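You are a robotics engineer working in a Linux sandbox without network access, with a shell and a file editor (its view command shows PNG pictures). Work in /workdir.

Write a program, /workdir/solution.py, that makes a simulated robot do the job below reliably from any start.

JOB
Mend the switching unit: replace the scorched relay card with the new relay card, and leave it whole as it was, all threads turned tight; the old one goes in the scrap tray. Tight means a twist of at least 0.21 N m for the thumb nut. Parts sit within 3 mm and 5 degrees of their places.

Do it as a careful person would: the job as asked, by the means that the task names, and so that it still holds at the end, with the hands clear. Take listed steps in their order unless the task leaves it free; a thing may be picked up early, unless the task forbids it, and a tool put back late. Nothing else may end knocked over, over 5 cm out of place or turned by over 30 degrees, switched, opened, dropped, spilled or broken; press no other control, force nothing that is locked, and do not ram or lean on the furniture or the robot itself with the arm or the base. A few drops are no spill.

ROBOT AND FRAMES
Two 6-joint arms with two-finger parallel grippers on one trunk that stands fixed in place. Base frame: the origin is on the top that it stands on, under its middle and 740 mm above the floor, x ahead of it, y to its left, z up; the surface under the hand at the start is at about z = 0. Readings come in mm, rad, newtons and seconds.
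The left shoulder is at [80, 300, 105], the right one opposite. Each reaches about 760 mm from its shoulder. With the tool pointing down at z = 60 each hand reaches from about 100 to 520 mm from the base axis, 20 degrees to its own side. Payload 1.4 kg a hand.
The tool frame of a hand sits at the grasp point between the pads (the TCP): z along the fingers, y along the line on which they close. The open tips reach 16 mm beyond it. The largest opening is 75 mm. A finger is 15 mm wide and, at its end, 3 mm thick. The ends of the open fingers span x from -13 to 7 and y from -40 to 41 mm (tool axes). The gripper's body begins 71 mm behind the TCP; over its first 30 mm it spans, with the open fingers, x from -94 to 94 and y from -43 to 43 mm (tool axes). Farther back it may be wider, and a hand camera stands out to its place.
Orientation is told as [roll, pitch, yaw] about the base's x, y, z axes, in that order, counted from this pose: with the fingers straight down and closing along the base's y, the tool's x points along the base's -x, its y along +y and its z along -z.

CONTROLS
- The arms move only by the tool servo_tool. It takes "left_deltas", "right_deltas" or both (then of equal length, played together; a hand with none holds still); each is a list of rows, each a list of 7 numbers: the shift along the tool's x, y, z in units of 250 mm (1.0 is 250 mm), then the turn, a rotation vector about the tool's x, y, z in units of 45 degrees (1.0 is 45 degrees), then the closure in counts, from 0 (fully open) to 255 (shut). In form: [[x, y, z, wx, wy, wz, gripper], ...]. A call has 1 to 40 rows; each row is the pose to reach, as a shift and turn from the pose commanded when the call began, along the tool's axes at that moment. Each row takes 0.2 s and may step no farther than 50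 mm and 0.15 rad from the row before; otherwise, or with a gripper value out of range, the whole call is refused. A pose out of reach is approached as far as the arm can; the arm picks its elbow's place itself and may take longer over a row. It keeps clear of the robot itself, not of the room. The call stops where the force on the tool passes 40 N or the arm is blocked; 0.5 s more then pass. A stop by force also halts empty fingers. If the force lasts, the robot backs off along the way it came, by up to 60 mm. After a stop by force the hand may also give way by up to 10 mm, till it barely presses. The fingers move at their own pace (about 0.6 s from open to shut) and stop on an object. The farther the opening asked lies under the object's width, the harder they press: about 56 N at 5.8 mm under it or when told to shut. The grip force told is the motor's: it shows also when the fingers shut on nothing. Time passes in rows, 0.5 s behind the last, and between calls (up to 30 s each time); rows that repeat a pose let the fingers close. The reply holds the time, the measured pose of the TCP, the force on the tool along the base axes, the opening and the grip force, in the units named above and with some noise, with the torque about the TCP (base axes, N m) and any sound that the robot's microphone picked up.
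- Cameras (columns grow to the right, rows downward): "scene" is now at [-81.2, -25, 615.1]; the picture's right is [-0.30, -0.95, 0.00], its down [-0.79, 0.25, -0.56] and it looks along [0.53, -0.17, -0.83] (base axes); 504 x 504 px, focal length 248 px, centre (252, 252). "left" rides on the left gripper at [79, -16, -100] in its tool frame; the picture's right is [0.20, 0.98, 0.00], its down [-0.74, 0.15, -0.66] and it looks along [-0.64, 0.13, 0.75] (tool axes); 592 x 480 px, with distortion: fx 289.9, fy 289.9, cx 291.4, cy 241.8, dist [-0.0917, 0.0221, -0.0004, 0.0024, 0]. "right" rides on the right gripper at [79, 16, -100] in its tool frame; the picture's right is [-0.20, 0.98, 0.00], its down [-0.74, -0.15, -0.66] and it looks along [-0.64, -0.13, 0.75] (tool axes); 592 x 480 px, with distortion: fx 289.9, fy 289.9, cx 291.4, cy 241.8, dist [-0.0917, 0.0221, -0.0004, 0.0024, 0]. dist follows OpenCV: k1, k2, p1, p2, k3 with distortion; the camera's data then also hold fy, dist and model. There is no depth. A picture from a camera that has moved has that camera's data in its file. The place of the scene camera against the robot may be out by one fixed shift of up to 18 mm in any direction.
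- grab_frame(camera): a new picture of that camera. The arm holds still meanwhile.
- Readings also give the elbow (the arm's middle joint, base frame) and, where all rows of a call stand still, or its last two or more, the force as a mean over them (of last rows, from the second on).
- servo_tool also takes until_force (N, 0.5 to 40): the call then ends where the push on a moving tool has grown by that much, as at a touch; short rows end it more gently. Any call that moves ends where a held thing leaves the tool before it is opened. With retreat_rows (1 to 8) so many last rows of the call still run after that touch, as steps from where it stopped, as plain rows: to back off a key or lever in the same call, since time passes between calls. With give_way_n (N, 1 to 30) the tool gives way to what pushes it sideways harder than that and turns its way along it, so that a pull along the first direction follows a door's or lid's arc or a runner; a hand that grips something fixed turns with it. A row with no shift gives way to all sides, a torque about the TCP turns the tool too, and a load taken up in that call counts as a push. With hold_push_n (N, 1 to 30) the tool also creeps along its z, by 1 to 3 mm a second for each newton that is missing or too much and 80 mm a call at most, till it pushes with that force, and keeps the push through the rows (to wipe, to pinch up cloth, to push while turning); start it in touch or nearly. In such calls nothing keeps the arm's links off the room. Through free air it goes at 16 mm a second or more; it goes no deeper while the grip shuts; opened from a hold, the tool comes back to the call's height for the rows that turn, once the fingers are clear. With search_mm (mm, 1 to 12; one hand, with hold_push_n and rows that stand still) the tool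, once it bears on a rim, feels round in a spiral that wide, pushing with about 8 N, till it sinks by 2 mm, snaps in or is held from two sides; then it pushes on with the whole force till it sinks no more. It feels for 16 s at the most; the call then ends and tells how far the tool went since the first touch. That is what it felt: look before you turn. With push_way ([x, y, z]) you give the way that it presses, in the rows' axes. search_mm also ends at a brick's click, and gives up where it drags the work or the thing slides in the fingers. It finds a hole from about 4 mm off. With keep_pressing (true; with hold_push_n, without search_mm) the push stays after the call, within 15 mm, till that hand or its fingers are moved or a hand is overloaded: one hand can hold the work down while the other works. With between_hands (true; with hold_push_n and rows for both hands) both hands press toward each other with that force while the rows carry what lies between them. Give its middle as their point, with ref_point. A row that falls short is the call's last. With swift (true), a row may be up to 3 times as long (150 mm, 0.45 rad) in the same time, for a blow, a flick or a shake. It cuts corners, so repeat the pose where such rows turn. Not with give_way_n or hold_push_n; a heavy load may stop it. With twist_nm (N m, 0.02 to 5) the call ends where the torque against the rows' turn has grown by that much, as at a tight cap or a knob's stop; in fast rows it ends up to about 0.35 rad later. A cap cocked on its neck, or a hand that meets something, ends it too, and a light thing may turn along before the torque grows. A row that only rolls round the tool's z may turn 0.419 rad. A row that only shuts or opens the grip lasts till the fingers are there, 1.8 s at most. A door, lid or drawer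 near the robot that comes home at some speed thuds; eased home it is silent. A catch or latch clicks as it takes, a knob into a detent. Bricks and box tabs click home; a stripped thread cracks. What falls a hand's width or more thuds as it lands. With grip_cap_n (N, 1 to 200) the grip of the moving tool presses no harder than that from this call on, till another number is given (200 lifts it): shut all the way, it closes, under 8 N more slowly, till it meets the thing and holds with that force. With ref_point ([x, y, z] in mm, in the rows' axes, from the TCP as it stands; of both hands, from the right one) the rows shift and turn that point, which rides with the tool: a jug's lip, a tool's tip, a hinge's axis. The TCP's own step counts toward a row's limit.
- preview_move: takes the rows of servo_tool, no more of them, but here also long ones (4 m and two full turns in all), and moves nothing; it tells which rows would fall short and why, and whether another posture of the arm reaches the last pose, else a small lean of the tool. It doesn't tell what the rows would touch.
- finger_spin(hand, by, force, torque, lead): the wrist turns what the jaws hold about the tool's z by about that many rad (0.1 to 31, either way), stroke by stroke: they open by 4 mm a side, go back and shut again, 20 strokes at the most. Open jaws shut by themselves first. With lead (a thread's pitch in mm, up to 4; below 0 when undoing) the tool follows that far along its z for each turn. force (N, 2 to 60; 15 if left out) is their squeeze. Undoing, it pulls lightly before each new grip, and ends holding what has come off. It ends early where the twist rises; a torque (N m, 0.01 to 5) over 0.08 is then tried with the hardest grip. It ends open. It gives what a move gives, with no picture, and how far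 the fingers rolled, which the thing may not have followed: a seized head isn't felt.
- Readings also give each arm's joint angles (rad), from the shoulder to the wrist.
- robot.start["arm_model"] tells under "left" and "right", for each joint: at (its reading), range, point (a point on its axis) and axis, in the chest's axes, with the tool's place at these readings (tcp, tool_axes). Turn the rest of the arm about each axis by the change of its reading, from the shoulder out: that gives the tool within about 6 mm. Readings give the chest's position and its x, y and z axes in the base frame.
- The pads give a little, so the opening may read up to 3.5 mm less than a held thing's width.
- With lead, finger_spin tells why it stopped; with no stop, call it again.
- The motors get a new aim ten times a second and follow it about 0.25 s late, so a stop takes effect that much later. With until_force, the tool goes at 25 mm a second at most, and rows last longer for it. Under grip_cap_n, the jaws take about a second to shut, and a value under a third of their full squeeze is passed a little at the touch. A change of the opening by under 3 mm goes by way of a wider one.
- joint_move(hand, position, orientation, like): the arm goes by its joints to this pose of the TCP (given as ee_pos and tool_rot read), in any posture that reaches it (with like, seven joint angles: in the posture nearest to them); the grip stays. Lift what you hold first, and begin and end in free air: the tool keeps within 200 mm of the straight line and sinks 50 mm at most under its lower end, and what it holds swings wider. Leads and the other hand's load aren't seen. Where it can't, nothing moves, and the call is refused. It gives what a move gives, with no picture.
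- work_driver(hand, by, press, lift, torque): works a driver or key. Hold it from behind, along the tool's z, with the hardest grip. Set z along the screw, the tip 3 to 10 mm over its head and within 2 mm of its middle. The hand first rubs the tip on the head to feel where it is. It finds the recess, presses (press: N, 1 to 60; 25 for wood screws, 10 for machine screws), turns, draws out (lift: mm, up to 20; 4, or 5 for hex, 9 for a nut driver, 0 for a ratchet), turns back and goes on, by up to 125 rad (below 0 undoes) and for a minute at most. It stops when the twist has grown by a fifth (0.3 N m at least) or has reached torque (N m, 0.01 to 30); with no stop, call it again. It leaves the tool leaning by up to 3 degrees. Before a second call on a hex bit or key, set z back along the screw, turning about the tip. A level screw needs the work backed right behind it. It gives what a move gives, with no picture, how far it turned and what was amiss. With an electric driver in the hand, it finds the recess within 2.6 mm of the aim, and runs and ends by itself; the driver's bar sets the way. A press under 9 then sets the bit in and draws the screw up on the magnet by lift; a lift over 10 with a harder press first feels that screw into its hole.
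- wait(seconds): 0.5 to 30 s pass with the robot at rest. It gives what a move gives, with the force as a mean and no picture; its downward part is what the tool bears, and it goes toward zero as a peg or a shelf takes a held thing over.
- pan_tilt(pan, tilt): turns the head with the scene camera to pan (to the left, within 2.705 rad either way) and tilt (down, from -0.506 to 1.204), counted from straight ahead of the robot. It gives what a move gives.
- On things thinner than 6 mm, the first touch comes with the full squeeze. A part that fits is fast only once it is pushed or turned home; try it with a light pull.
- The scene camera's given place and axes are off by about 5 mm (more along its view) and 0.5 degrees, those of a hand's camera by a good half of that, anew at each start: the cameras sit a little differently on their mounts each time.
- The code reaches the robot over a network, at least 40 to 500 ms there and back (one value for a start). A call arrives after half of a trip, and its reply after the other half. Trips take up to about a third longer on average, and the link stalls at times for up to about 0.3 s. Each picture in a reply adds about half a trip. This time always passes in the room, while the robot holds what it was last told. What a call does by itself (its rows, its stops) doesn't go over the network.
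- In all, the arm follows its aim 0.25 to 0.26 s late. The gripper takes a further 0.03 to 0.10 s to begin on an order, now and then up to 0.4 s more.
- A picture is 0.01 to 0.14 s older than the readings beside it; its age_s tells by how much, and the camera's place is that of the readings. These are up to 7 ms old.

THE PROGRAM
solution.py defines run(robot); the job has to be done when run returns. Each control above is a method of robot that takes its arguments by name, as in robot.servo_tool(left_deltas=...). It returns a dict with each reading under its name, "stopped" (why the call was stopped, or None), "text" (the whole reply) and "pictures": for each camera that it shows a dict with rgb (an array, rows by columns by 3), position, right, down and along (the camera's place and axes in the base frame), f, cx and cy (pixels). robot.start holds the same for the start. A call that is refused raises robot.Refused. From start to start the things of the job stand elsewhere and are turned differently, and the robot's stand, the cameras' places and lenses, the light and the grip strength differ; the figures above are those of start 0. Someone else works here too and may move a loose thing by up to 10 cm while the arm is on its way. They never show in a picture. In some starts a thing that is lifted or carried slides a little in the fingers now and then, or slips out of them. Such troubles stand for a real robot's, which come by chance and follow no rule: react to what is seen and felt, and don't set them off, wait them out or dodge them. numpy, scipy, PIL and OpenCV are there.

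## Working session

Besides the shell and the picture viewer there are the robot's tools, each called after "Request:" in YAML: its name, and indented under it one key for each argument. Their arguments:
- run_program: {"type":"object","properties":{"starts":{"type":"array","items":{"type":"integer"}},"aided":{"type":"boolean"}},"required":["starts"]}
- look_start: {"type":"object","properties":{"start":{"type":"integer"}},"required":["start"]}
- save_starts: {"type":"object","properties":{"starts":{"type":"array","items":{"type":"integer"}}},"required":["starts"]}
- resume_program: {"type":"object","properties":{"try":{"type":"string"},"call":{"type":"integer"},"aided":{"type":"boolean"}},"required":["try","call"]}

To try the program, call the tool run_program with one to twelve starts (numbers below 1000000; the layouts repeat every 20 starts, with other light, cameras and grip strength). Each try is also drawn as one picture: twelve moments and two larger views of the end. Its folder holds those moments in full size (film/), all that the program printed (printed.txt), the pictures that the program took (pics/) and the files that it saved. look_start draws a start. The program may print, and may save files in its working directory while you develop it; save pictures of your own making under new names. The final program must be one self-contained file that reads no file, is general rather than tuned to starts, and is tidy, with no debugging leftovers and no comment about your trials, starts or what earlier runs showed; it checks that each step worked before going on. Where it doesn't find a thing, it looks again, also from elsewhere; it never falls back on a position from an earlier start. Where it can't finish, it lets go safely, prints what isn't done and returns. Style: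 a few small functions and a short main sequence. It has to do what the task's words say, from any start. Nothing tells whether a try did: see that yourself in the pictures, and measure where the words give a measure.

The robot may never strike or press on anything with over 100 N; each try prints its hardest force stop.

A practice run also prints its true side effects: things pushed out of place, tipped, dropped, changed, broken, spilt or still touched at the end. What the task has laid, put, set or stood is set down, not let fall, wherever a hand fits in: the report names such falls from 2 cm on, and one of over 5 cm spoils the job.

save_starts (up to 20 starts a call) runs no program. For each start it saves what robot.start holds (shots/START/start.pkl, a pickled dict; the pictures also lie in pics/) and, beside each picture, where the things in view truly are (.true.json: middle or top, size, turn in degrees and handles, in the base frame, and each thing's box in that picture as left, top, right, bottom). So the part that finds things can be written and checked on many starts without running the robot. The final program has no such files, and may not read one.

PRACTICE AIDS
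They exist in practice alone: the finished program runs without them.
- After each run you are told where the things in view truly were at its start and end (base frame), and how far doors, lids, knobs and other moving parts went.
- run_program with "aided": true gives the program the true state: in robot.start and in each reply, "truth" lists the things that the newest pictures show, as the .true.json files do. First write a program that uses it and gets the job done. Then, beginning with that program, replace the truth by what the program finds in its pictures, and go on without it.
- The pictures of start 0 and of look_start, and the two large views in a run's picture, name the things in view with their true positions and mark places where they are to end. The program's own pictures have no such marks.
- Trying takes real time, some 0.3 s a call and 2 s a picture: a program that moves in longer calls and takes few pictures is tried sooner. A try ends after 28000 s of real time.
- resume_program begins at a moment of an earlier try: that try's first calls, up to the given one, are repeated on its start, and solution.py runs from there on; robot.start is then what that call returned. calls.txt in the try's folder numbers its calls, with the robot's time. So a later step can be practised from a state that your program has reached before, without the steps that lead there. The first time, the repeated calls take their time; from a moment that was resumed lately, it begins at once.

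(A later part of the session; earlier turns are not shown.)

Request:
run_program:
  starts: [260,261,262,263,264,265,266,267,268,269,270,271]

```text
start 260: the program ran to its end; ended at 921 s after 543 calls; force stops 0; side effects: none; picture: runs/070_start260/film.png
truly, at the start (base frame, mm): relay card middle [286.0, 124.0, 18.0], turned 172.0 degrees; clear guard middle [238.0, -92.0, 68.0], turned -90.0 degrees; link plug middle [238.0, -40.0, 50.0], turned -90.0 degrees; thumb nut middle [238.0, 6.0, 79.0], turned -90.0 degrees; link plug middle [238.0, -144.0, 50.0], turned -90.0 degrees; thumb nut middle [238.0, -190.0, 79.0], turned -90.0 degrees; scorched relay card middle [238.0, -92.0, 41.0], turned -90.0 degrees; scrap tray top [285.0, -374.0, 4.0], turned -117.0 degrees; scrap tray middle [285.0, -374.0, 15.0], turned -117.0 degrees; leaflet middle [494.0, -28.0, 133.0], turned -83.0 degrees
truly, at the end (base frame, mm): relay card middle [239.0, -92.0, 41.0], turned -90.0 degrees; clear guard middle [238.0, -91.0, 67.0], turned -90.0 degrees; link plug middle [238.0, -40.0, 50.0], turned -90.0 degrees; thumb nut middle [238.0, 6.0, 79.0], turned 10.0 degrees; link plug middle [238.0, -144.0, 50.0], turned -90.0 degrees; thumb nut middle [238.0, -190.0, 79.0], turned -169.0 degrees; scorched relay card middle [286.0, -374.0, 15.0], turned -118.0 degrees; scrap tray top [285.0, -374.0, 4.0], turned -117.0 degrees; scrap tray middle [285.0, -374.0, 15.0], turned -117.0 degrees; leaflet middle [494.0, -28.0, 133.0], turned -83.0 degrees
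The switching unit is mended.

start 261: the program ran to its end; ended at 923 s after 559 calls; force stops 0; side effects: none; picture: runs/070_start261/film.png
truly, at the start (base frame, mm): relay card middle [403.0, 280.0, 17.0], turned -56.0 degrees; clear guard middle [338.0, 8.0, 68.0], turned -90.0 degrees; link plug middle [338.0, 60.0, 50.0], turned -90.0 degrees; thumb nut middle [338.0, 106.0, 79.0], turned -90.0 degrees; link plug middle [338.0, -44.0, 50.0], turned -90.0 degrees; thumb nut middle [338.0, -90.0, 79.0], turned -90.0 degrees; scorched relay card middle [338.0, 8.0, 41.0], turned -90.0 degrees; scrap tray top [200.0, -209.0, 4.0], turned -98.0 degrees; scrap tray middle [200.0, -209.0, 15.0], turned -98.0 degrees; leaflet middle [577.0, -123.0, 133.0], turned -97.0 degrees
truly, at the end (base frame, mm): relay card middle [338.0, 8.0, 41.0], turned -90.0 degrees; clear guard middle [339.0, 8.0, 67.0], turned -90.0 degrees; link plug middle [338.0, 60.0, 50.0], turned -90.0 degrees; thumb nut middle [338.0, 106.0, 79.0], turned 14.0 degrees; link plug middle [338.0, -44.0, 50.0], turned -90.0 degrees; thumb nut middle [338.0, -90.0, 79.0], turned -110.0 degrees; scorched relay card middle [201.0, -209.0, 15.0], turned -98.0 degrees; scrap tray top [200.0, -209.0, 4.0], turned -98.0 degrees; scrap tray middle [200.0, -209.0, 15.0], turned -98.0 degrees; leaflet middle [577.0, -123.0, 133.0], turned -97.0 degrees
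The switching unit is mended.

start 262: the program ran to its end; ended at 911 s after 556 calls; force stops 0; side effects: none; picture: runs/070_start262/film.png
truly, at the start (base frame, mm): relay card middle [426.0, 234.0, 11.0], turned 112.0 degrees; clear guard middle [338.0, 58.0, 68.0], turned -90.0 degrees; link plug middle [338.0, 110.0, 50.0], turned -90.0 degrees; thumb nut middle [338.0, 156.0, 79.0], turned -90.0 degrees; link plug middle [338.0, 6.0, 50.0], turned -90.0 degrees; thumb nut middle [338.0, -40.0, 79.0], turned -90.0 degrees; scorched relay card middle [338.0, 58.0, 41.0], turned -90.0 degrees; scrap tray top [223.0, -201.0, 4.0], turned -72.0 degrees; scrap tray middle [223.0, -201.0, 15.0], turned -72.0 degrees; leaflet middle [618.0, 71.0, 133.0], turned -89.0 degrees
truly, at the end (base frame, mm): relay card middle [338.0, 58.0, 41.0], turned -90.0 degrees; clear guard middle [339.0, 58.0, 67.0], turned -90.0 degrees; link plug middle [338.0, 110.0, 50.0], turned -90.0 degrees; thumb nut middle [338.0, 156.0, 79.0], turned 12.0 degrees; link plug middle [338.0, 6.0, 50.0], turned -90.0 degrees; thumb nut middle [338.0, -40.0, 79.0], turned -107.0 degrees; scorched relay card middle [224.0, -203.0, 15.0], turned -72.0 degrees; scrap tray top [223.0, -201.0, 4.0], turned -72.0 degrees; scrap tray middle [223.0, -201.0, 15.0], turned -72.0 degrees
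The switching unit is mended.

start 263: the program ran to its end; ended at 1210 s after 582 calls; force stops 0; side effects: none; picture: runs/070_start263/film.png
truly, at the start (base frame, mm): relay card middle [271.0, 212.0, 13.0], turned 8.0 degrees; clear guard middle [338.0, 58.0, 68.0], turned -90.0 degrees; link plug middle [338.0, 110.0, 50.0], turned -90.0 degrees; thumb nut middle [338.0, 156.0, 79.0], turned -90.0 degrees; link plug middle [338.0, 6.0, 50.0], turned -90.0 degrees; thumb nut middle [338.0, -40.0, 79.0], turned -90.0 degrees; scorched relay card middle [338.0, 58.0, 41.0], turned -90.0 degrees; scrap tray top [247.0, -194.0, 4.0], turned -95.0 degrees; scrap tray middle [247.0, -194.0, 15.0], turned -95.0 degrees; leaflet middle [568.0, 3.0, 133.0], turned -75.0 degrees
truly, at the end (base frame, mm): relay card middle [338.0, 58.0, 41.0], turned -90.0 degrees; clear guard middle [337.0, 58.0, 67.0], turned -90.0 degrees; link plug middle [338.0, 110.0, 50.0], turned -90.0 degrees; thumb nut middle [338.0, 156.0, 79.0], turned 162.0 degrees; link plug middle [338.0, 6.0, 50.0], turned -90.0 degrees; thumb nut middle [338.0, -40.0, 79.0], turned 41.0 degrees; scorched relay card middle [246.0, -196.0, 15.0], turned -96.0 degrees; scrap tray top [247.0, -194.0, 4.0], turned -95.0 degrees; scrap tray middle [247.0, -194.0, 15.0], turned -95.0 degrees; leaflet middle [568.0, 3.0, 133.0], turned -75.0 degrees
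The switching unit is mended.

start 264: the program ran to its end; ended at 1158 s after 537 calls; force stops 0; side effects: none; picture: runs/070_start264/film.png
truly, at the start (base frame, mm): relay card middle [296.0, 238.0, 13.0], turned 103.0 degrees; clear guard middle [238.0, -92.0, 68.0], turned -90.0 degrees; link plug middle [238.0, -40.0, 50.0], turned -90.0 degrees; thumb nut middle [238.0, 6.0, 79.0], turned -90.0 degrees; link plug middle [238.0, -144.0, 50.0], turned -90.0 degrees; thumb nut middle [238.0, -190.0, 79.0], turned -90.0 degrees; scorched relay card middle [238.0, -92.0, 41.0], turned -90.0 degrees; scrap tray middle [191.0, -411.0, 15.0], turned -92.0 degrees; leaflet middle [448.0, -72.0, 133.0], turned -100.0 degrees
truly, at the end (base frame, mm): relay card middle [238.0, -92.0, 41.0], turned -90.0 degrees; clear guard middle [238.0, -93.0, 67.0], turned -90.0 degrees; link plug middle [238.0, -40.0, 50.0], turned -90.0 degrees; thumb nut middle [238.0, 6.0, 79.0], turned 14.0 degrees; link plug middle [238.0, -144.0, 50.0], turned -90.0 degrees; thumb nut middle [238.0, -190.0, 79.0], turned 162.0 degrees; scorched relay card middle [190.0, -411.0, 15.0], turned -92.0 degrees; scrap tray top [191.0, -411.0, 4.0], turned -92.0 degrees; scrap tray middle [191.0, -411.0, 15.0], turned -92.0 degrees; leaflet middle [448.0, -72.0, 133.0], turned -100.0 degrees
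The switching unit is mended.

start 265: the program ran to its end; ended at 1190 s after 610 calls; force stops 0; side effects: none; picture: runs/070_start265/film.png
truly, at the start (base frame, mm): relay card middle [145.0, 167.0, 13.0], turned 139.0 degrees; clear guard middle [238.0, -92.0, 68.0], turned -90.0 degrees; link plug middle [238.0, -40.0, 50.0], turned -90.0 degrees; thumb nut middle [238.0, 6.0, 79.0], turned -90.0 degrees; link plug middle [238.0, -144.0, 50.0], turned -90.0 degrees; thumb nut middle [238.0, -190.0, 79.0], turned -90.0 degrees; scorched relay card middle [238.0, -92.0, 41.0], turned -90.0 degrees; scrap tray top [269.0, -361.0, 4.0], turned -115.0 degrees; scrap tray middle [269.0, -361.0, 15.0], turned -115.0 degrees; leaflet middle [467.0, 32.0, 133.0], turned -82.0 degrees
truly, at the end (base frame, mm): relay card middle [238.0, -92.0, 41.0], turned -90.0 degrees; clear guard middle [237.0, -93.0, 67.0], turned -90.0 degrees; link plug middle [238.0, -40.0, 50.0], turned -90.0 degrees; thumb nut middle [238.0, 6.0, 79.0], turned 46.0 degrees; link plug middle [238.0, -144.0, 50.0], turned -90.0 degrees; thumb nut middle [238.0, -190.0, 79.0], turned 9.0 degrees; scorched relay card middle [268.0, -361.0, 15.0], turned -115.0 degrees; scrap tray top [269.0, -361.0, 4.0], turned -115.0 degrees; scrap tray middle [269.0, -361.0, 15.0], turned -115.0 degrees; leaflet middle [467.0, 32.0, 133.0], turned -82.0 degrees
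Mishap: the left thumb nut is no longer where it was.
The switching unit is mended.

start 266: the program ran to its end; ended at 924 s after 545 calls; force stops 0; side effects: none; picture: runs/070_start266/film.png
truly, at the start (base frame, mm): relay card middle [266.0, 337.0, 13.0], turned 109.0 degrees; clear guard middle [338.0, 58.0, 68.0], turned -90.0 degrees; link plug middle [338.0, 110.0, 50.0], turned -90.0 degrees; thumb nut middle [338.0, 156.0, 79.0], turned -90.0 degrees; link plug middle [338.0, 6.0, 50.0], turned -90.0 degrees; thumb nut middle [338.0, -40.0, 79.0], turned -90.0 degrees; scorched relay card middle [338.0, 58.0, 41.0], turned -90.0 degrees; scrap tray top [357.0, -264.0, 4.0], turned -96.0 degrees; scrap tray middle [357.0, -264.0, 15.0], turned -96.0 degrees; leaflet middle [602.0, 38.0, 133.0], turned -90.0 degrees
truly, at the end (base frame, mm): relay card middle [338.0, 58.0, 41.0], turned -90.0 degrees; clear guard middle [337.0, 58.0, 67.0], turned -90.0 degrees; link plug middle [338.0, 110.0, 50.0], turned -90.0 degrees; thumb nut middle [338.0, 156.0, 79.0], turned 5.0 degrees; link plug middle [338.0, 6.0, 50.0], turned -90.0 degrees; thumb nut middle [338.0, -40.0, 79.0], turned 40.0 degrees; scorched relay card middle [356.0, -268.0, 15.0], turned -96.0 degrees; scrap tray top [357.0, -264.0, 4.0], turned -96.0 degrees; scrap tray middle [357.0, -264.0, 15.0], turned -96.0 degrees
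The switching unit is mended.

start 267: the program ran to its end; ended at 936 s after 559 calls; force stops 0; side effects: none; picture: runs/070_start267/film.png
truly, at the start (base frame, mm): relay card middle [299.0, 432.0, 17.0], turned -144.0 degrees; clear guard middle [338.0, 108.0, 68.0], turned -90.0 degrees; link plug middle [338.0, 160.0, 50.0], turned -90.0 degrees; thumb nut middle [338.0, 206.0, 79.0], turned -90.0 degrees; link plug middle [338.0, 56.0, 50.0], turned -90.0 degrees; thumb nut middle [338.0, 10.0, 79.0], turned -90.0 degrees; scorched relay card middle [338.0, 108.0, 41.0], turned -90.0 degrees; scrap tray top [332.0, -217.0, 4.0], turned -97.0 degrees; scrap tray middle [332.0, -217.0, 15.0], turned -97.0 degrees; leaflet middle [545.0, 100.0, 133.0], turned -85.0 degrees
truly, at the end (base frame, mm): relay card middle [338.0, 108.0, 41.0], turned -90.0 degrees; clear guard middle [338.0, 109.0, 67.0], turned -90.0 degrees; link plug middle [338.0, 160.0, 50.0], turned -90.0 degrees; thumb nut middle [338.0, 206.0, 79.0], turned 28.0 degrees; link plug middle [338.0, 56.0, 50.0], turned -90.0 degrees; thumb nut middle [338.0, 10.0, 79.0], turned -4.0 degrees; scorched relay card middle [332.0, -216.0, 15.0], turned -97.0 degrees; scrap tray top [332.0, -217.0, 4.0], turned -97.0 degrees; scrap tray middle [332.0, -217.0, 15.0], turned -97.0 degrees
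The switching unit is mended.

start 268: the program ran to its end; ended at 1047 s after 544 calls; force stops 0; side effects: none; picture: runs/070_start268/film.png
truly, at the start (base frame, mm): relay card middle [264.0, 292.0, 13.0], turned -165.0 degrees; clear guard middle [338.0, 108.0, 68.0], turned -90.0 degrees; link plug middle [338.0, 160.0, 50.0], turned -90.0 degrees; thumb nut middle [338.0, 206.0, 79.0], turned -90.0 degrees; link plug middle [338.0, 56.0, 50.0], turned -90.0 degrees; thumb nut middle [338.0, 10.0, 79.0], turned -90.0 degrees; scorched relay card middle [338.0, 108.0, 41.0], turned -90.0 degrees; scrap tray top [265.0, -210.0, 4.0], turned -86.0 degrees; scrap tray middle [265.0, -210.0, 15.0], turned -86.0 degrees; leaflet middle [572.0, 53.0, 133.0], turned -94.0 degrees
truly, at the end (base frame, mm): relay card middle [338.0, 108.0, 41.0], turned -90.0 degrees; clear guard middle [337.0, 109.0, 67.0], turned -90.0 degrees; link plug middle [338.0, 160.0, 50.0], turned -90.0 degrees; thumb nut middle [338.0, 206.0, 79.0], turned 39.0 degrees; link plug middle [338.0, 56.0, 50.0], turned -90.0 degrees; thumb nut middle [338.0, 10.0, 79.0], turned -6.0 degrees; scorched relay card middle [264.0, -214.0, 15.0], turned -86.0 degrees; scrap tray top [265.0, -210.0, 4.0], turned -86.0 degrees; scrap tray middle [265.0, -210.0, 15.0], turned -86.0 degrees; leaflet middle [572.0, 53.0, 133.0], turned -94.0 degrees
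The switching unit is mended.

start 269: the program ran to its end; ended at 857 s after 526 calls; force stops 0; side effects: none; picture: runs/070_start269/film.png
truly, at the start (base frame, mm): relay card middle [242.0, 345.0, 14.0], turned 73.0 degrees; clear guard middle [288.0, 8.0, 68.0], turned -90.0 degrees; link plug middle [288.0, 60.0, 50.0], turned -90.0 degrees; thumb nut middle [288.0, 106.0, 79.0], turned -90.0 degrees; link plug middle [288.0, -44.0, 50.0], turned -90.0 degrees; thumb nut middle [288.0, -90.0, 79.0], turned -90.0 degrees; scorched relay card middle [288.0, 8.0, 41.0], turned -90.0 degrees; scrap tray top [256.0, -299.0, 4.0], turned -110.0 degrees; scrap tray middle [256.0, -299.0, 15.0], turned -110.0 degrees; leaflet middle [503.0, 46.0, 133.0], turned -97.0 degrees
truly, at the end (base frame, mm): relay card middle [288.0, 8.0, 41.0], turned -90.0 degrees; clear guard middle [288.0, 8.0, 67.0], turned -90.0 degrees; link plug middle [288.0, 60.0, 50.0], turned -90.0 degrees; thumb nut middle [288.0, 106.0, 79.0], turned 27.0 degrees; link plug middle [288.0, -44.0, 50.0], turned -90.0 degrees; thumb nut middle [288.0, -90.0, 79.0], turned -123.0 degrees; scorched relay card middle [256.0, -300.0, 15.0], turned -110.0 degrees; scrap tray top [256.0, -299.0, 4.0], turned -110.0 degrees; scrap tray middle [256.0, -299.0, 15.0], turned -110.0 degrees; leaflet middle [503.0, 46.0, 133.0], turned -97.0 degrees
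The switching unit is mended.

start 270: the program ran to its end; ended at 930 s after 549 calls; force stops 0; side effects: none; picture: runs/070_start270/film.png
truly, at the start (base frame, mm): relay card middle [414.0, 264.0, 11.0], turned 44.0 degrees; clear guard middle [338.0, 58.0, 68.0], turned -90.0 degrees; link plug middle [338.0, 110.0, 50.0], turned -90.0 degrees; thumb nut middle [338.0, 156.0, 79.0], turned -90.0 degrees; link plug middle [338.0, 6.0, 50.0], turned -90.0 degrees; thumb nut middle [338.0, -40.0, 79.0], turned -90.0 degrees; scorched relay card middle [338.0, 58.0, 41.0], turned -90.0 degrees; scrap tray top [245.0, -184.0, 4.0], turned -92.0 degrees; scrap tray middle [245.0, -184.0, 15.0], turned -92.0 degrees; leaflet middle [606.0, 74.0, 133.0], turned -88.0 degrees
truly, at the end (base frame, mm): relay card middle [338.0, 58.0, 41.0], turned -90.0 degrees; clear guard middle [337.0, 59.0, 67.0], turned -90.0 degrees; link plug middle [338.0, 110.0, 50.0], turned -90.0 degrees; thumb nut middle [338.0, 156.0, 79.0], turned 9.0 degrees; link plug middle [338.0, 6.0, 50.0], turned -90.0 degrees; thumb nut middle [338.0, -40.0, 79.0], turned -169.0 degrees; scorched relay card middle [246.0, -182.0, 15.0], turned -92.0 degrees; scrap tray top [245.0, -184.0, 4.0], turned -92.0 degrees; scrap tray middle [245.0, -184.0, 15.0], turned -92.0 degrees
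The switching unit is mended.

start 271: the program ran to its end; ended at 942 s after 548 calls; force stops 0; side effects: none; picture: runs/070_start271/film.png
truly, at the start (base frame, mm): relay card middle [206.0, 112.0, 18.0], turned -163.0 degrees; clear guard middle [238.0, -92.0, 68.0], turned -90.0 degrees; link plug middle [238.0, -40.0, 50.0], turned -90.0 degrees; thumb nut middle [238.0, 6.0, 79.0], turned -90.0 degrees; link plug middle [238.0, -144.0, 50.0], turned -90.0 degrees; thumb nut middle [238.0, -190.0, 79.0], turned -90.0 degrees; scorched relay card middle [238.0, -92.0, 41.0], turned -90.0 degrees; scrap tray top [309.0, -384.0, 4.0], turned -71.0 degrees; scrap tray middle [309.0, -384.0, 15.0], turned -71.0 degrees; leaflet middle [476.0, -29.0, 133.0], turned -75.0 degrees
truly, at the end (base frame, mm): relay card middle [238.0, -92.0, 41.0], turned -90.0 degrees; clear guard middle [239.0, -91.0, 67.0], turned -90.0 degrees; link plug middle [238.0, -40.0, 50.0], turned -90.0 degrees; thumb nut middle [238.0, 6.0, 79.0], turned 9.0 degrees; link plug middle [238.0, -144.0, 50.0], turned -90.0 degrees; thumb nut middle [238.0, -190.0, 79.0], turned 20.0 degrees; scorched relay card middle [309.0, -385.0, 15.0], turned 108.0 degrees; scrap tray top [309.0, -384.0, 4.0], turned -71.0 degrees; scrap tray middle [309.0, -384.0, 15.0], turned -71.0 degrees; leaflet middle [476.0, -29.0, 133.0], turned -75.0 degrees
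The switching unit is mended.
```

View /workdir/runs/070_start265/film.png

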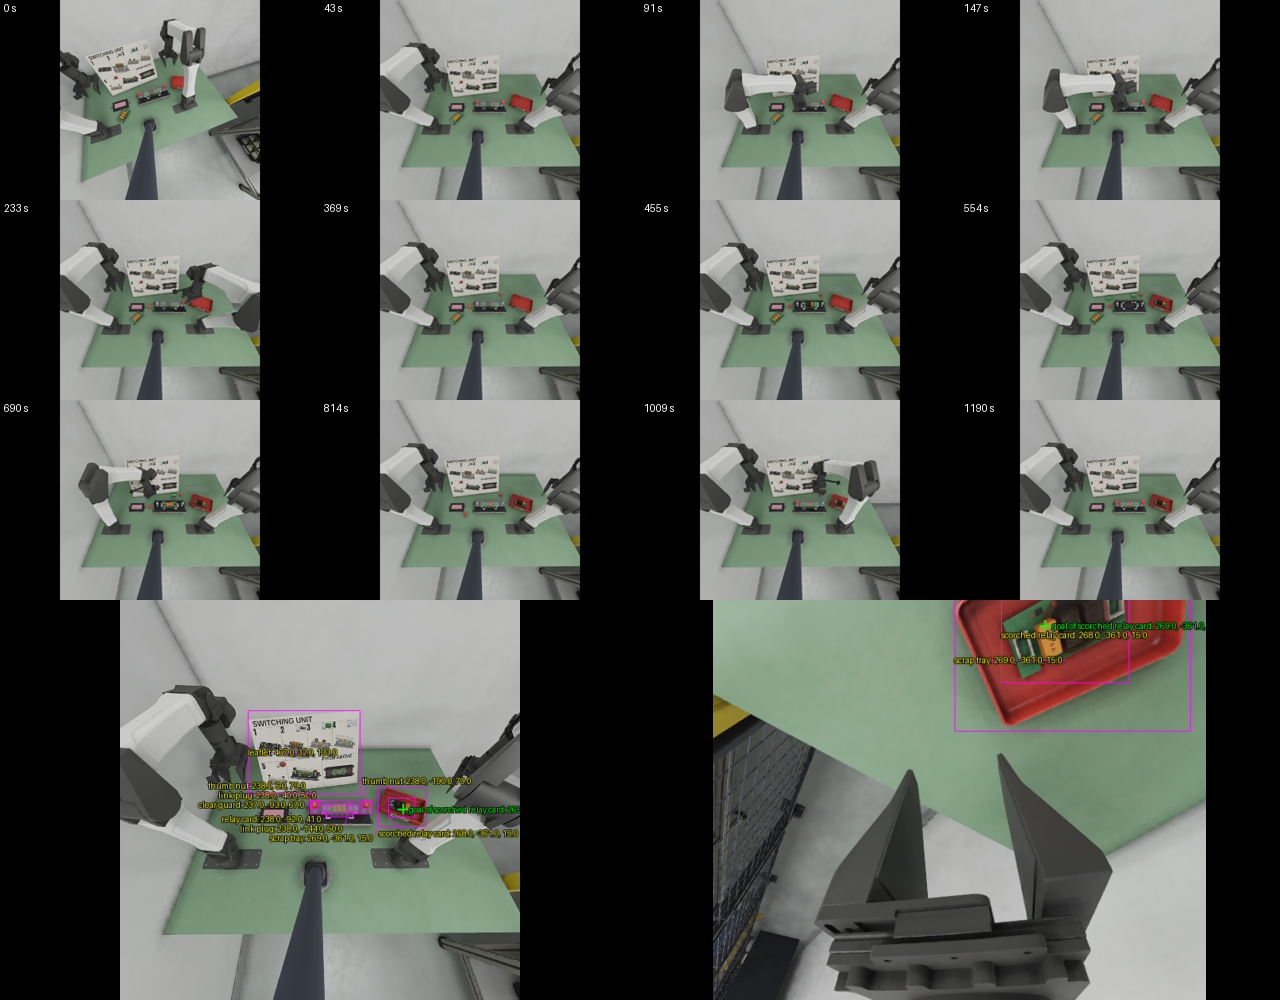

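```bash
cd /workdir; ls runs/070_start265; for s in 260 263 264 265; do echo == $s; cat runs/070_start$s/printed.txt; done; head -5 runs/070_start265/calls.txt; tail -40 runs/070_start265/calls.txt | cut -c1-220
```

```text
calls.txt
film
film.png
pics
printed.txt
solution.py
== 260
The switching unit is mended.
== 263
The switching unit is mended.
== 264
The switching unit is mended.
== 265
Mishap: the left thumb nut is no longer where it was.
The switching unit is mended.
1 1.8 s pan_tilt
2 3.4 s servo_tool
3 6.2 s servo_tool
4 6.5 s grab_frame
5 13.8 s grab_frame
571 1096.4 s servo_tool
572 1097.5 s servo_tool
573 1099.2 s servo_tool
574 1102.1 s servo_tool
575 1106.0 s servo_tool
576 1107.0 s servo_tool
577 1108.9 s servo_tool
578 1111.8 s servo_tool
579 1115.4 s servo_tool
580 1116.5 s servo_tool
581 1117.7 s servo_tool
582 1120.5 s servo_tool
583 1124.0 s servo_tool
584 1125.0 s servo_tool
585 1126.0 s servo_tool
586 1127.8 s servo_tool
587 1130.6 s servo_tool
588 1134.1 s servo_tool
589 1135.1 s servo_tool
590 1136.3 s servo_tool
591 1143.2 s servo_tool
592 1146.7 s servo_tool
593 1147.8 s servo_tool
594 1148.8 s servo_tool
595 1150.0 s servo_tool
596 1156.9 s servo_tool
597 1160.3 s servo_tool
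598 1161.4 s servo_tool
599 1162.4 s servo_tool
600 1163.6 s servo_tool
601 1168.4 s servo_tool
602 1170.0 s servo_tool
603 1171.3 s servo_tool
604 1172.7 s servo_tool
605 1176.2 s servo_tool
606 1177.2 s servo_tool
607 1177.6 s grab_frame
608 1183.0 s servo_tool
609 1183.3 s grab_frame
610 1189.3 s servo_tool
```

```bash
cd /workdir; sed -n 1,520p solution.py
```

```text
"""Mends the switching unit: opens it, swaps the scorched relay card for the new one and closes it again.

The arms' readings are too coarse for this work, so each hand is guided by its own camera: shape models of
the unit and of its parts are fitted to the edges in the picture. Lengths are in mm, poses are 4 x 4 matrices.
"""
from collections import namedtuple

import cv2
import numpy as np
from scipy import ndimage
from scipy.spatial import ConvexHull
from scipy.spatial.transform import Rotation


# ---------------------------------------------------------------- poses

def pose(x=0.0, y=0.0, z=0.0, yaw=0.0, pitch=0.0, roll=0.0):
    """Pose from a place and from angles in degrees."""
    T = np.eye(4)
    T[:3, :3] = Rotation.from_euler("xyz", [roll, pitch, yaw], degrees=True).as_matrix()
    T[:3, 3] = x, y, z
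    return T


def twist(step):
    """Pose from a shift and a rotation vector in degrees."""
    T = np.eye(4)
    T[:3, :3] = cv2.Rodrigues(np.radians(step[3:6]))[0]
    T[:3, 3] = step[:3]
    return T


def untwist(T):
    return np.r_[T[:3, 3], Rotation.from_matrix(T[:3, :3]).as_rotvec(degrees=True)]


def inv(T):
    return np.linalg.inv(T)


def carry(T, points):
    return np.asarray(points, float) @ T[:3, :3].T + T[:3, 3]


def gap(A, B):
    """Shift and turn, along the outer axes, that lead from pose A to pose B."""
    return np.r_[B[:3, 3] - A[:3, 3], untwist(B @ inv(A))[3:]]


def moved(T, step):
    """The pose shifted and turned about its own origin, along the outer axes."""
    out = twist(np.r_[step, np.zeros(6 - len(step))])
    out[:3, :3] = out[:3, :3] @ T[:3, :3]
    out[:3, 3] += T[:3, 3]
    return out


def raised(T, height):
    return moved(T, [0, 0, height])


def yaw_of(T):
    return np.degrees(np.arctan2(-T[0, 1], T[1, 1]))


def tilt_of(T):
    return np.degrees(np.arccos(np.clip(T[2, 2], -1, 1)))


def wrapped(angle, period=360):
    return (angle + period / 2) % period - period / 2


def axes_change(frame, T):
    """Turns a small step along the axes of frame into the same step along those of T."""
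    return np.array([untwist(inv(T) @ frame @ twist(step) @ inv(frame) @ T) for step in 0.01 * np.eye(6)]).T / 0.01


def norm(vector):
    return np.linalg.norm(vector, axis=-1)


def first(entry):
    return entry[0]


# ---------------------------------------------------------------- shapes

def box(xs, ys, zs):
    return np.array([(x, y, z) for x in xs for y in ys for z in zs], float)


def bevelled(xs, ys, zs, bevel):
    spans = np.array([xs, ys, zs], float)
    return np.vstack([box(*spans + np.outer(1 - full, [bevel, -bevel])) for full in np.eye(3)])


def disc(x, y, radius, zs, sides=24):
    angles = np.arange(sides) * 2 * np.pi / sides
    return np.array([(x + radius * np.cos(a), y + radius * np.sin(a), z) for a in angles for z in zs])


class Shape:
    """Convex pieces, each given as (corners, colour, weight of its outline), with points along their edges."""

    def __init__(self, pieces, spacing=2.0, clear=False):
        self.clear = clear
        self.colours = np.array([colour for _, colour, _ in pieces], float)
        self.corners = np.vstack([corners for corners, _, _ in pieces])
        planes, marks = [], []
        for index, (corners, _, weight) in enumerate(pieces):
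            hull = ConvexHull(corners)
            planes.append(np.unique(hull.equations.round(6), axis=0))
            for i, j in [(i, j) for i, near in enumerate(hull.neighbors) for j in near if i < j and weight]:
                face, other = hull.equations[[i, j], :3]
                if face @ other < 0.9999:
                    a, b = corners[np.intersect1d(hull.simplices[i], hull.simplices[j])]
                    count = max(1, round(norm(b - a) / spacing))
                    edge = np.r_[(b - a) / norm(b - a), face, other, index, weight]
                    marks += [np.r_[a + (b - a) * (k + 0.5) / count, edge] for k in range(count)]
        self.planes = np.vstack(planes).astype(np.float32)
        self.starts = np.cumsum([0] + [len(p) for p in planes[:-1]])
        self.marks = np.array(marks).reshape(-1, 14)

    def outline(self, eye):
        """Points, directions, piece numbers and weights along the pieces' outlines as seen from eye."""
        m = self.marks
        sight = m[:, :3] - eye
        m = m[(np.sum(sight * m[:, 6:9], 1) < 0) != (np.sum(sight * m[:, 9:12], 1) < 0)]
        return m[:, :3], m[:, 3:6], m[:, 12].astype(int), m[:, 13]

    def cast(self, eye, rays):
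        """Depth and number of the first piece that each ray meets."""
        slope = rays.astype(np.float32) @ self.planes[:, :3].T + np.float32(1e-9)
        depth = -(self.planes[:, :3] @ eye + self.planes[:, 3]).astype(np.float32) / slope
        enter = np.maximum.reduceat(np.where(slope < 0, depth, 0), self.starts, axis=1)
        leave = np.minimum.reduceat(np.where(slope > 0, depth, np.inf), self.starts, axis=1)
        enter[enter >= leave] = np.inf
        return enter.min(1), enter.argmin(1)

    def clearance(self, points):
        """About how far the nearest of the points stays from the shape."""
        return np.maximum.reduceat(points @ self.planes[:, :3].T + self.planes[:, 3], self.starts, axis=1).min()


BENCH, BLACK, WHITE, STEEL, GLASS = (120, 155, 120), (42, 42, 50), (210, 205, 200), (150, 148, 140), (156, 156, 159)
RED, BRASS, GREEN, ORANGE = (200, 55, 45), (200, 170, 80), (49, 132, 73), (220, 150, 55)
SOOT, SHADE, FINGER = (45, 35, 30), (30, 35, 35), (62, 62, 60)
RED_TINT, GREEN_TINT, ORANGE_TINT = (1.45, 0.52), (-0.55, 0.08), (0.87, 0.66)  # departures from the bench's hue
STUD_Y, STUD_TOP, TRAY_FLOOR, NUT_GRIP = 98, 85, 4, 4.2
TIP = 14.8  # the fingertips' reach beyond the TCP


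def placed(pieces, T):
    return [(carry(T, corners), colour, weight) for corners, colour, weight in pieces]


def unit_pieces():
    """The bare unit, long side along y: base, plate, pillars, studs, sockets and corner brackets."""
    pieces = [(box((-53.3, 53.3), (-123.3, 123.3), (0, 20.3)), STEEL, 0),
              (box((-52.3, 52.3), (-122.3, 122.3), (20.3, 23.8)), BLACK, 1)]
    for end in (-1, 1):
        pieces += [(disc(0, end * STUD_Y, 10, (23.8, 64)), STEEL, 0.7),
                   (disc(0, end * STUD_Y, 4, (64, STUD_TOP), 12), STEEL, 0.5),
                   (box((-12.3, 12.3), (end * 57.2, end * 71), (23.8, 43.1)), WHITE, 1)]
        for side in (-1, 1):
            pieces += [(box((side * 32.5, side * 28.1), (end * 36.2, end * 55.4), (23.8, 34.5)), WHITE, 1),
                       (box((side * 32.5, side * 14.1), (end * 51, end * 55.4), (23.8, 34.5)), WHITE, 1)]
    return pieces


def card_pieces(scorched=False):
    """A relay card: the board with its notch, three relays with their chips, and two sockets."""
    board = (((-27.2, 20.2), (-50.1, 50.1)), ((20.2, 27.2), (-50.1, -30.2)), ((20.2, 27.2), (-18, 50.1)))
    socket = (((-12, 12), (0, 1.75)), ((-12, 12), (12.05, 13.8)), ((-12, -10.25), (0, 13.8)), ((10.25, 12), (0, 13.8)))
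    pieces = [(box(xs, ys, zs), colour, 1) for zs, colour in (((0, 5.9), SHADE), ((5.9, 7.3), GREEN))
              for xs, ys in board]
    for y in (-19.1, 0, 19.1):
        colour = SOOT if scorched and y >= 0 else ORANGE
        pieces += [(bevelled((-12, 16.1), (y - 7.45, y + 7.45), (7.3, 23.2), 0.85), colour, 1),
                   (box((-22.9, -18), (y - 2.4, y + 3.2), (7.3, 8.2)), BLACK, 0 if scorched else 1)]
    for y in (-47, 33.2):
        pieces += [(box(xs, y + np.array(ys), (7.3, 13.4)), WHITE, 1) for xs, ys in socket]
    return pieces + [(disc(0, 8, 25, (7.3, 7.4)), SOOT, 0)] * scorched


def plug_pieces():
    body = [(bevelled((-11.75, 11.75), (-19.1, 19.1), (6.5, 26), 1.5), GREEN, 1)]
    tongues = [(box((-9, 9), (y - 3.5, y + 3.5), (0, 6.5)), GREEN, 0.5) for y in (-12, 12)]
    return body + tongues + [(disc(x, y, 2.05, (26, 26.1), 10), STEEL, 1) for x in (-6, 0, 6) for y in (-12, 12)]


def guard_pieces():
    return [(box((-28, 28), (-116, 116), (0, 8)), GLASS, 1)]


def nut_pieces():
    return [(disc(0, 0, 14.3, (4.3, 14), 36), RED, 1), (disc(0, 0, 10.8, (0, 4.3)), RED, 0.3),
            *[(disc(0, 0, 6, zs), BRASS, 1) for zs in ((-0.1, 0), (14, 14.1))],
            *[(disc(0, 0, 4.2, zs), SOOT, 0.5) for zs in ((-0.2, -0.1), (14.1, 14.2))]]


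def tray_pieces():
    rim = [(58, 78), (53, 83), (-53, 83), (-58, 78), (-58, -78), (-53, -83), (53, -83), (58, -78)]
    posts = [box((x - 2, x + 2), (y - 2, y + 2), (0, 30)) for x, y in rim]
    walls = [(np.vstack([posts[k - 1], posts[k]]), RED, 1) for k in range(len(rim))]
    return walls + [(np.vstack(posts).clip(max=(99, 99, TRAY_FLOOR)), RED, 0)]


def leaflet_pieces(height):
    """The leaflet, which leans back, and the room under it, up to this height."""
    return [(np.vstack([box((0.58 * z, 0.58 * height + 4), (-211, 211), (z,)) for z in (0, height)]), WHITE, 1)]


def finger_pieces(opening, sign):
    """The two fingers and the gripper's body in the tool's frame; the hands are mirror images."""
    pieces = []
    for side, root, thickness, slope in ((sign, -49.3, 23.1, 0.898), (-sign, -54.4, 25.4, 0.848)):
        levels = [(TIP, 6.03, 0.1, 2.89), (-10.7, 5.56, 0.66, 7.75), (root, 6.1, 3.6, thickness),
                  (-58, 6.1, 3.9, thickness), (-72, 6.1, 3.9, thickness)]
        rings = [box((front, -5.69 - slope * (TIP - z)), side * (opening / 2 + np.array([inner, outer])), (z,))
                 for z, front, inner, outer in levels]
        pieces += [(np.vstack(rings[k:k + 2]), FINGER, weight) for k, weight in enumerate((3, 1, 0.5, 0))]
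    return pieces + [(box((-90, 8), (-62, 62), (-110, -64)), FINGER, 0)]


def gripper_points(width, sign):
    """Points over the fingers as they shut on this width, the body, the camera and the wrist, in the tool's frame."""
    tip = box(np.linspace(-6, 6, 6), width / 2 + np.linspace(0, 12, 4), (TIP,))
    root = box(np.linspace(-94, 6, 6), width / 2 + np.linspace(3, 34, 4), (-58,))
    finger = np.linspace(tip, root, 12).reshape(-1, 3)
    body = box(np.linspace(-94, 10, 5), np.linspace(-62, 62, 5), (-68,))
    camera, wrist = box((45, 75, 105), sign * np.array([-15, 16, 45]), (-80,)), disc(0, 0, 35, (-130, -190), 6)
    return np.vstack([finger, finger * (1, -1, 1), body, camera, wrist])


# ---------------------------------------------------------------- fitting shapes to pictures

OPPONENT = np.array([[0.25, 0.25, 0.25], [1, -1, 0], [0.4, 0.4, -0.8]], np.float32).T
HAZE = 0.35  # how much a clear thing veils what is behind it


class View:
    """One picture with its lens. Poses here are in the camera's frame."""

    def __init__(self, picture, gains):
        self.rgb = np.asarray(picture["rgb"], np.float32) * gains
        self.tones = cv2.GaussianBlur(self.rgb, (0, 0), 0.6) @ OPPONENT
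        fx, fy = picture["f"], picture.get("fy", picture["f"])
        self.K = np.array([[fx, 0, picture["cx"]], [0, fy, picture["cy"]], [0, 0, 1]])
        self.dist = np.array(picture.get("dist", np.zeros(5)), float)
        self.told = pose(*picture["position"])
        self.told[:3, :3] = Rotation.from_matrix(np.c_[picture["right"], picture["down"], picture["along"]]).as_matrix()
        self.place, self.foreground = self.told, []
        self.shows_unit = self.shows_load = False

    def pixels(self, points):
        k1, k2, p1, p2, k3 = self.dist
        x, y = np.clip(points[:, :2] / np.maximum(points[:, 2:], 1e-3), -9, 9).T
        r2 = x * x + y * y
        radial = 1 + r2 * (k1 + r2 * (k2 + r2 * k3))
        bent = np.c_[x * radial + 2 * p1 * x * y + p2 * (r2 + 2 * x * x),
                     y * radial + p1 * (r2 + 2 * y * y) + 2 * p2 * x * y]
        return bent * np.diag(self.K)[:2] + self.K[:2, 2]

    def rays(self, pixels):
        flat = cv2.undistortPoints(np.array(pixels, float).reshape(-1, 1, 2), self.K, self.dist)[:, 0]
        return np.c_[flat, np.ones(len(flat))]

    def shows(self, pixels, margin=3):
        return np.all((pixels > margin) & (pixels < np.array(self.rgb.shape[1::-1]) - 1 - margin), axis=-1)

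    def sample(self, pixels):
        pixels = pixels.astype(np.float32)
        return cv2.remap(self.tones, pixels[..., 0], pixels[..., 1], cv2.INTER_CUBIC, borderMode=cv2.BORDER_REPLICATE)

    def staged(self, scene):
        """Shapes with their poses in the base frame, as they stand before the camera behind the fingers."""
        return [(shape, inv(self.place) @ T) for shape, T in scene] + self.foreground

    def on_level(self, pixels, height):
        """Where the pixels' rays meet a level plane, in the base frame."""
        rays = self.rays(pixels) @ self.place[:3, :3].T
        return self.place[:3, 3] + rays * (height - self.place[2, 3]) / np.minimum(rays[:, 2:], -1e-3)


class Camera:
    """A camera with its colour cast and dimness undone, going by the bench: the greenest large area that it sees."""
    BALANCED_BENCH = np.array([108, 134, 109], np.float32)

    def __init__(self, robot, name):
        colours = cv2.blur(np.asarray(robot.start["pictures"][name]["rgb"], np.float32), (5, 5)).reshape(-1, 3) + 1
        colours = colours[colours[:, 1] > 0.4 * np.percentile(colours[:, 1], 80)]
        hue = np.log(colours[:, ::2] / colours[:, 1:2])
        greenest = np.median(hue[np.argsort(hue.sum(1))[:len(hue) // 10]], axis=0)
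        gains = self.BALANCED_BENCH / np.median(colours[norm(hue - greenest) < 0.1], axis=0)
        self.robot, self.name, self.gains = robot, name, gains / min(1, gains.mean())

    def view(self, reply):
        return View(reply["pictures"][self.name], self.gains)

    def grab(self):
        return self.view(self.robot.grab_frame(camera=self.name))


def render(scene, rays):
    """Colour, shape number and piece number seen along each ray; scene lists (shape, pose)."""
    depth, colour = np.full(len(rays), 1e9), np.tile(np.array(BENCH, float), (len(rays), 1))
    owner, piece = np.full(len(rays), -1), np.full(len(rays), -1)
    for number, (shape, T) in sorted(enumerate(scene), key=lambda entry: entry[1][0].clear):
        reach, which = shape.cast(inv(T)[:3, 3], rays @ T[:3, :3])
        near = reach < depth
        colour[near] += (shape.colours[which[near]] - colour[near]) * (HAZE if shape.clear else 1)
        if number == 0 or not shape.clear:
            depth[near], owner[near], piece[near] = reach[near], number, which[near]
    return colour, owner, piece


def expected_edges(view, shape, T, others):
    """The outline points that should show as edges: points, pixels, normals, steps in tone and weights."""
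    points, along, piece, weight = shape.outline(inv(T)[:3, 3])
    pixels = view.pixels(carry(T, points))
    normal = (view.pixels(carry(T, points + 0.2 * along)) - pixels)[:, ::-1] * [1, -1]
    weight = weight * np.clip(norm(normal) / 0.3, 0, 1)
    normal /= norm(normal)[:, None] + 1e-9
    keep = np.flatnonzero(view.shows(pixels) & (weight > 0.02))
    step = np.zeros((len(points), 3))
    if len(keep):
        sides = [render([(shape, T)] + others, view.rays(pixels[keep] + way * normal[keep])) for way in (-1.5, 1.5)]
        own = [(owner == 0) & (which == piece[keep]) for _, owner, which in sides]
        step[keep] = (sides[1][0] - sides[0][0]) @ OPPONENT
        cover = np.min([s.cast(inv(P)[:3, 3], view.rays(pixels[keep]) @ P[:3, :3])[0]
                        for s, P in [(shape, T)] + others if s is shape or not s.clear], axis=0)
        keep = keep[(own[0] != own[1]) & (norm(step[keep]) > 12) & (cover > carry(T, points[keep])[:, 2] - 2)]
    return points[keep], pixels[keep], normal[keep], step[keep], weight[keep]


def edge_strength(view, pixels, normal, step, span):
    """For each point, how well the picture shows its step in tone at each whole pixel along its normal."""
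    line = pixels[:, None] + np.arange(-span - 1, span + 2)[:, None] * normal[:, None]
    tones = np.mean([view.sample(line + k * (normal[:, ::-1] * [1, -1])[:, None]) for k in (-1, 0, 1)], axis=0)
    change = tones[:, 2:] - tones[:, :-2]
    strength = np.maximum(np.sum(change * (step / norm(step)[:, None])[:, None], 2), 0)
    return strength * (strength / (norm(change) + 1e-3)) / (0.4 * norm(step)[:, None] + 8)


def best_guess(strength, slopes, weight, offset):
    """The change of pose, in units of its spread, that lays most of the points on edges."""
    random, span = np.random.default_rng(0), strength.shape[1] // 2
    rows = random.permutation(len(weight))[:250]
    strength, slopes, weight = np.minimum(strength[rows], 0.6), slopes[rows], weight[rows] / weight[rows].sum()
    best = np.zeros((1, slopes.shape[1]))
    for scatter in (1.0, 0.45, 0.25, 0.12, 0.06):
        blur = max(0.7, scatter * span / 10)
        table = ndimage.gaussian_filter1d(ndimage.maximum_filter1d(strength, 1 + 2 * int(blur), axis=1), blur, axis=1)
        jitter = scatter * random.normal(size=(1500, best.shape[1]))
        tries = np.vstack([best, best[np.arange(1500) % len(best)] + jitter])
        columns = np.clip(np.rint(tries @ slopes.T).astype(int) + span, 0, 2 * span)
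        score = table[np.arange(len(rows)), columns] @ weight - 0.003 * np.sum((tries + offset) ** 2, 1)
        best = tries[np.argsort(-score)[:25]]
    return best[0]


def nearest_edges(strength):
    """For each point the offset of the edge that lies nearest, and whether there is one."""
    span = strength.shape[1] // 2
    left, middle, right = strength[:, :-2], strength[:, 1:-1], strength[:, 2:]
    offsets = np.arange(1 - span, span) + 0.5 * (right - left) / np.maximum(2 * middle - left - right, 1e-6)
    merit = np.where((middle >= left) & (middle > right) & (middle > 0.15), middle / (1 + (offsets / 2.5) ** 2), 0)
    column = merit.argmax(1)
    found = merit.max(1) > 0
    return np.where(found, offsets[np.arange(len(column)), column], span), found


class Fit:
    """A shape's pose in a view. spread tells how far the guess may be off, along and about the shape's own axes."""
    POINTS_PER_EDGE = 9  # so many points share their error

    def __init__(self, view, shape, guess, spread, others=(), searches=2):
        spread = np.diag(np.array(spread, float)) if np.ndim(spread) == 1 else spread
        self.pose, self.quality, self.count, self.information = guess, 0.0, 0, np.zeros((6, 6))
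        state = np.zeros(6)
        for turn in range(searches + 3):
            points, pixels, normal, step, weight = expected_edges(view, shape, self.pose, list(others))
            if len(points) < 10:
                self.quality = 0.0
                return
            slopes = np.array([np.sum((view.pixels(carry(self.pose @ twist(d), points)) - pixels) * normal, 1)
                               for d in 0.01 * np.eye(6)]).T / 0.01
            if turn < searches:
                narrow = 0.4 ** turn
                span = int(np.clip(2.5 * narrow * np.median(norm(slopes @ spread)), 5, 60))
                strength = edge_strength(view, pixels, normal, step, span)
                state += narrow * best_guess(strength, narrow * slopes @ spread, weight, 0 * state)
            else:
                offsets, found = nearest_edges(edge_strength(view, pixels, normal, step, 5))
                state = self.settle(state, slopes, spread, offsets, weight, found)
            self.pose = guess @ twist(spread @ state)

    def settle(self, state, slopes, spread, offsets, weight, found):
        """Robust least squares on the edges' offsets."""
        change, J = np.zeros(6), slopes @ spread
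        for scale in (2.0, 1.2, 0.8, 0.6, 0.6):
            trust = weight * found / (1 + ((offsets - J @ change) / scale) ** 2) / self.POINTS_PER_EDGE
            change = np.linalg.solve(J.T * trust @ J + np.eye(6), J.T * trust @ offsets - state)
        good = found & (np.abs(offsets - J @ change) < 1.0)
        by_axis = (weight * good) @ slopes[:, :2] ** 2 / (weight @ slopes[:, :2] ** 2 + 1)
        self.quality, self.count = min(weight[good].sum() / weight.sum(), 2 * by_axis.min()), int(good.sum())
        self.information = slopes.T * trust @ slopes
        return state + change


class Chart:
    """The bench from above, as one view shows it. Tint and light are counted against the bench's own green."""
    CELL = 3
    GRID = np.stack(np.meshgrid(np.arange(0, 630, CELL), np.arange(-660, 660, CELL), [0], indexing="ij"), -1)[:, :, 0]

    def __init__(self, view):
        self.view = view
        self.rays = carry(inv(view.place), self.GRID)
        pixels = view.pixels(self.rays.reshape(-1, 3)).reshape(*self.GRID.shape[:2], 2)
        fingers = render(view.foreground, self.rays.reshape(-1, 3))[1].reshape(self.GRID.shape[:2]) == 0
        self.tones, self.in_view = view.sample(pixels), view.shows(pixels) & ~fingers
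        aim = view.K[:2, 2] * (1, 0.5 if view.foreground else 1)
        self.middle = view.on_level([aim], 0)[0, :2].clip((60, -600), (570, 600))
        shade, hue = self.tones[..., 0], self.tones[..., 1:] / np.maximum(self.tones[..., :1], 1)
        green = self.in_view & (hue[..., 0] < -0.1) & (np.abs(self.GRID).max(-1) < 420)
        green |= not green.any()
        self.bench_hue = np.median(hue[green], axis=0)
        self.tint, self.light = hue - self.bench_hue, self.in_view * shade / np.median(shade[green])

    def cells(self, points):
        return np.rint((points[..., :2] - self.GRID[0, 0, :2]) / self.CELL).astype(np.int32)

    def outline(self, shape, T):
        """The cells behind the shape's corners."""
        eye, points = self.view.place[:3, 3], carry(T, shape.corners)
        return self.cells(eye + (points - eye) * eye[2] / np.maximum(eye[2] - points[:, 2:], 20))

    def hidden(self, scene):
        mask = np.zeros(self.GRID.shape[:2], np.uint8)
        for shape, T in scene:
            cv2.fillConvexPoly(mask, cv2.convexHull(self.outline(shape, T)[:, ::-1].copy()), 1)
        return mask > 0

    def bare(self):
        return np.pad(ndimage.median_filter((norm(self.tint) < 0.15) & (self.light > 0.55), 3)[1:-1, 1:-1], 1)

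    def tinted(self, tint):
        along, across = np.moveaxis(self.tint @ np.array([tint, (-tint[1], tint[0])]).T / norm(tint) ** 2, -1, 0)
        return (along > 0.5) & (np.abs(across) < 0.12 * (along + 1 / norm(tint))) & (self.light > 0.2)

    def black(self):
        return self.in_view & (self.light < 0.55) & (norm(self.tint + self.bench_hue) < 0.3)

    def patches(self, cells, scene):
        """The middles of the patches that these cells form outside the scene's shapes."""
        cells = cells & ~ndimage.binary_dilation(self.hidden(scene), iterations=2)
        labels, count = ndimage.label(ndimage.uniform_filter(cells.astype(float), 7) > 0.35)
        return [self.GRID[labels == label + 1].mean(0) for label in range(count)]

    def overlap(self, cells, scene):
        """How well the first shape of the scene and a patch of these cells cover each other."""
        near = ndimage.binary_dilation(self.hidden(scene[:1]), iterations=8) & self.in_view
        if not near.any():
            return 0
        owner, marked = render(self.view.staged(scene), self.rays[near])[1], cells[near]
        return np.sum(marked & (owner == 0)) / (1 + np.sum(marked & (owner < 0) | (owner == 0)))

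    def veil(self, shape, scene):
        """How well and where a clear oblong shows best, by the paler green of the bench under it."""
        paleness = cv2.blur(-self.tint @ self.bench_hue / norm(self.bench_hue) ** 2, (2, 2))
        votes = np.interp(paleness, [0.08, 0.22, 0.55, 0.7], [-0.5, 0.5, 0.5, 0])
        votes *= (self.light > 0.45) & ~self.hidden(scene)
        window, found = self.GRID[:91, :91] - self.GRID[45, 45], []
        for yaw in range(0, 180, 6):
            beyond = (np.abs(carry(pose(yaw=-yaw), window)) - shape.corners.max(0))[..., :2].max(-1)
            inside, rim = beyond <= 2, (2 < beyond) & (beyond < 17)
            score = cv2.filter2D(votes, -1, inside / inside.sum() - rim / rim.sum(), borderType=cv2.BORDER_CONSTANT)
            found.append((score.max(), pose(*self.GRID.reshape(-1, 3)[score.argmax()], yaw)))
        return max(found, key=first)

    def sides(self):
        """How far the bench reaches to the right and to the left, which is at least as far as the arms' feet."""
        across = self.GRID[0, ndimage.binary_opening(self.bare(), iterations=2).sum(0) > 15, 1]
        return across.min(initial=-340), across.max(initial=340)

    def likeness(self, shape, whole, T):
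        """For each cell, how much it looks as if the shape, a part of the whole, stood there, turned as in T."""
        outline, origin = self.outline(shape, T), self.cells(T[:3, 3])
        low, high = np.maximum(outline.min(0) - 4, 0), outline.max(0) + 5
        window = np.s_[low[0]:high[0], low[1]:high[1]]
        rays = self.rays[window]
        colour, owner, _ = render([(shape, inv(self.view.place) @ T)], rays.reshape(-1, 3))
        pattern = cv2.GaussianBlur(colour.reshape(rays.shape).astype(np.float32) @ OPPONENT, (0, 0), 1)
        own = owner.reshape(rays.shape[:2]) == 0
        mask = own | ndimage.binary_dilation(own, iterations=4) & ~self.hidden([(whole, T)])[window]
        padded = cv2.copyMakeBorder(self.tones, origin[0] - low[0], high[0] - origin[0],
                                    origin[1] - low[1], high[1] - origin[1], cv2.BORDER_REFLECT)
        score = cv2.matchTemplate(padded, pattern, cv2.TM_CCOEFF_NORMED, mask=mask.astype(np.uint8))
        return np.where(np.abs(score) <= 1, score, 0)[:self.GRID.shape[0], :self.GRID.shape[1]]

    def likeliest(self, shape, whole, poses, allowed):
        """The best likeness of the shape on the allowed cells, and its pose there."""
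        scores = np.array([self.likeness(shape, whole, T) for T in poses]) * allowed
        turn, *cell = np.unravel_index(scores.argmax(), scores.shape)
        return scores.max(), pose(*self.GRID[tuple(cell)], yaw_of(poses[turn]))


# ---------------------------------------------------------------- arms

JOINTS = [0, 1, 3, 4, 5, 6]
DOWN = pose(pitch=180)


class Trouble(Exception):
    """A step that could not be done."""


class Arm:
```

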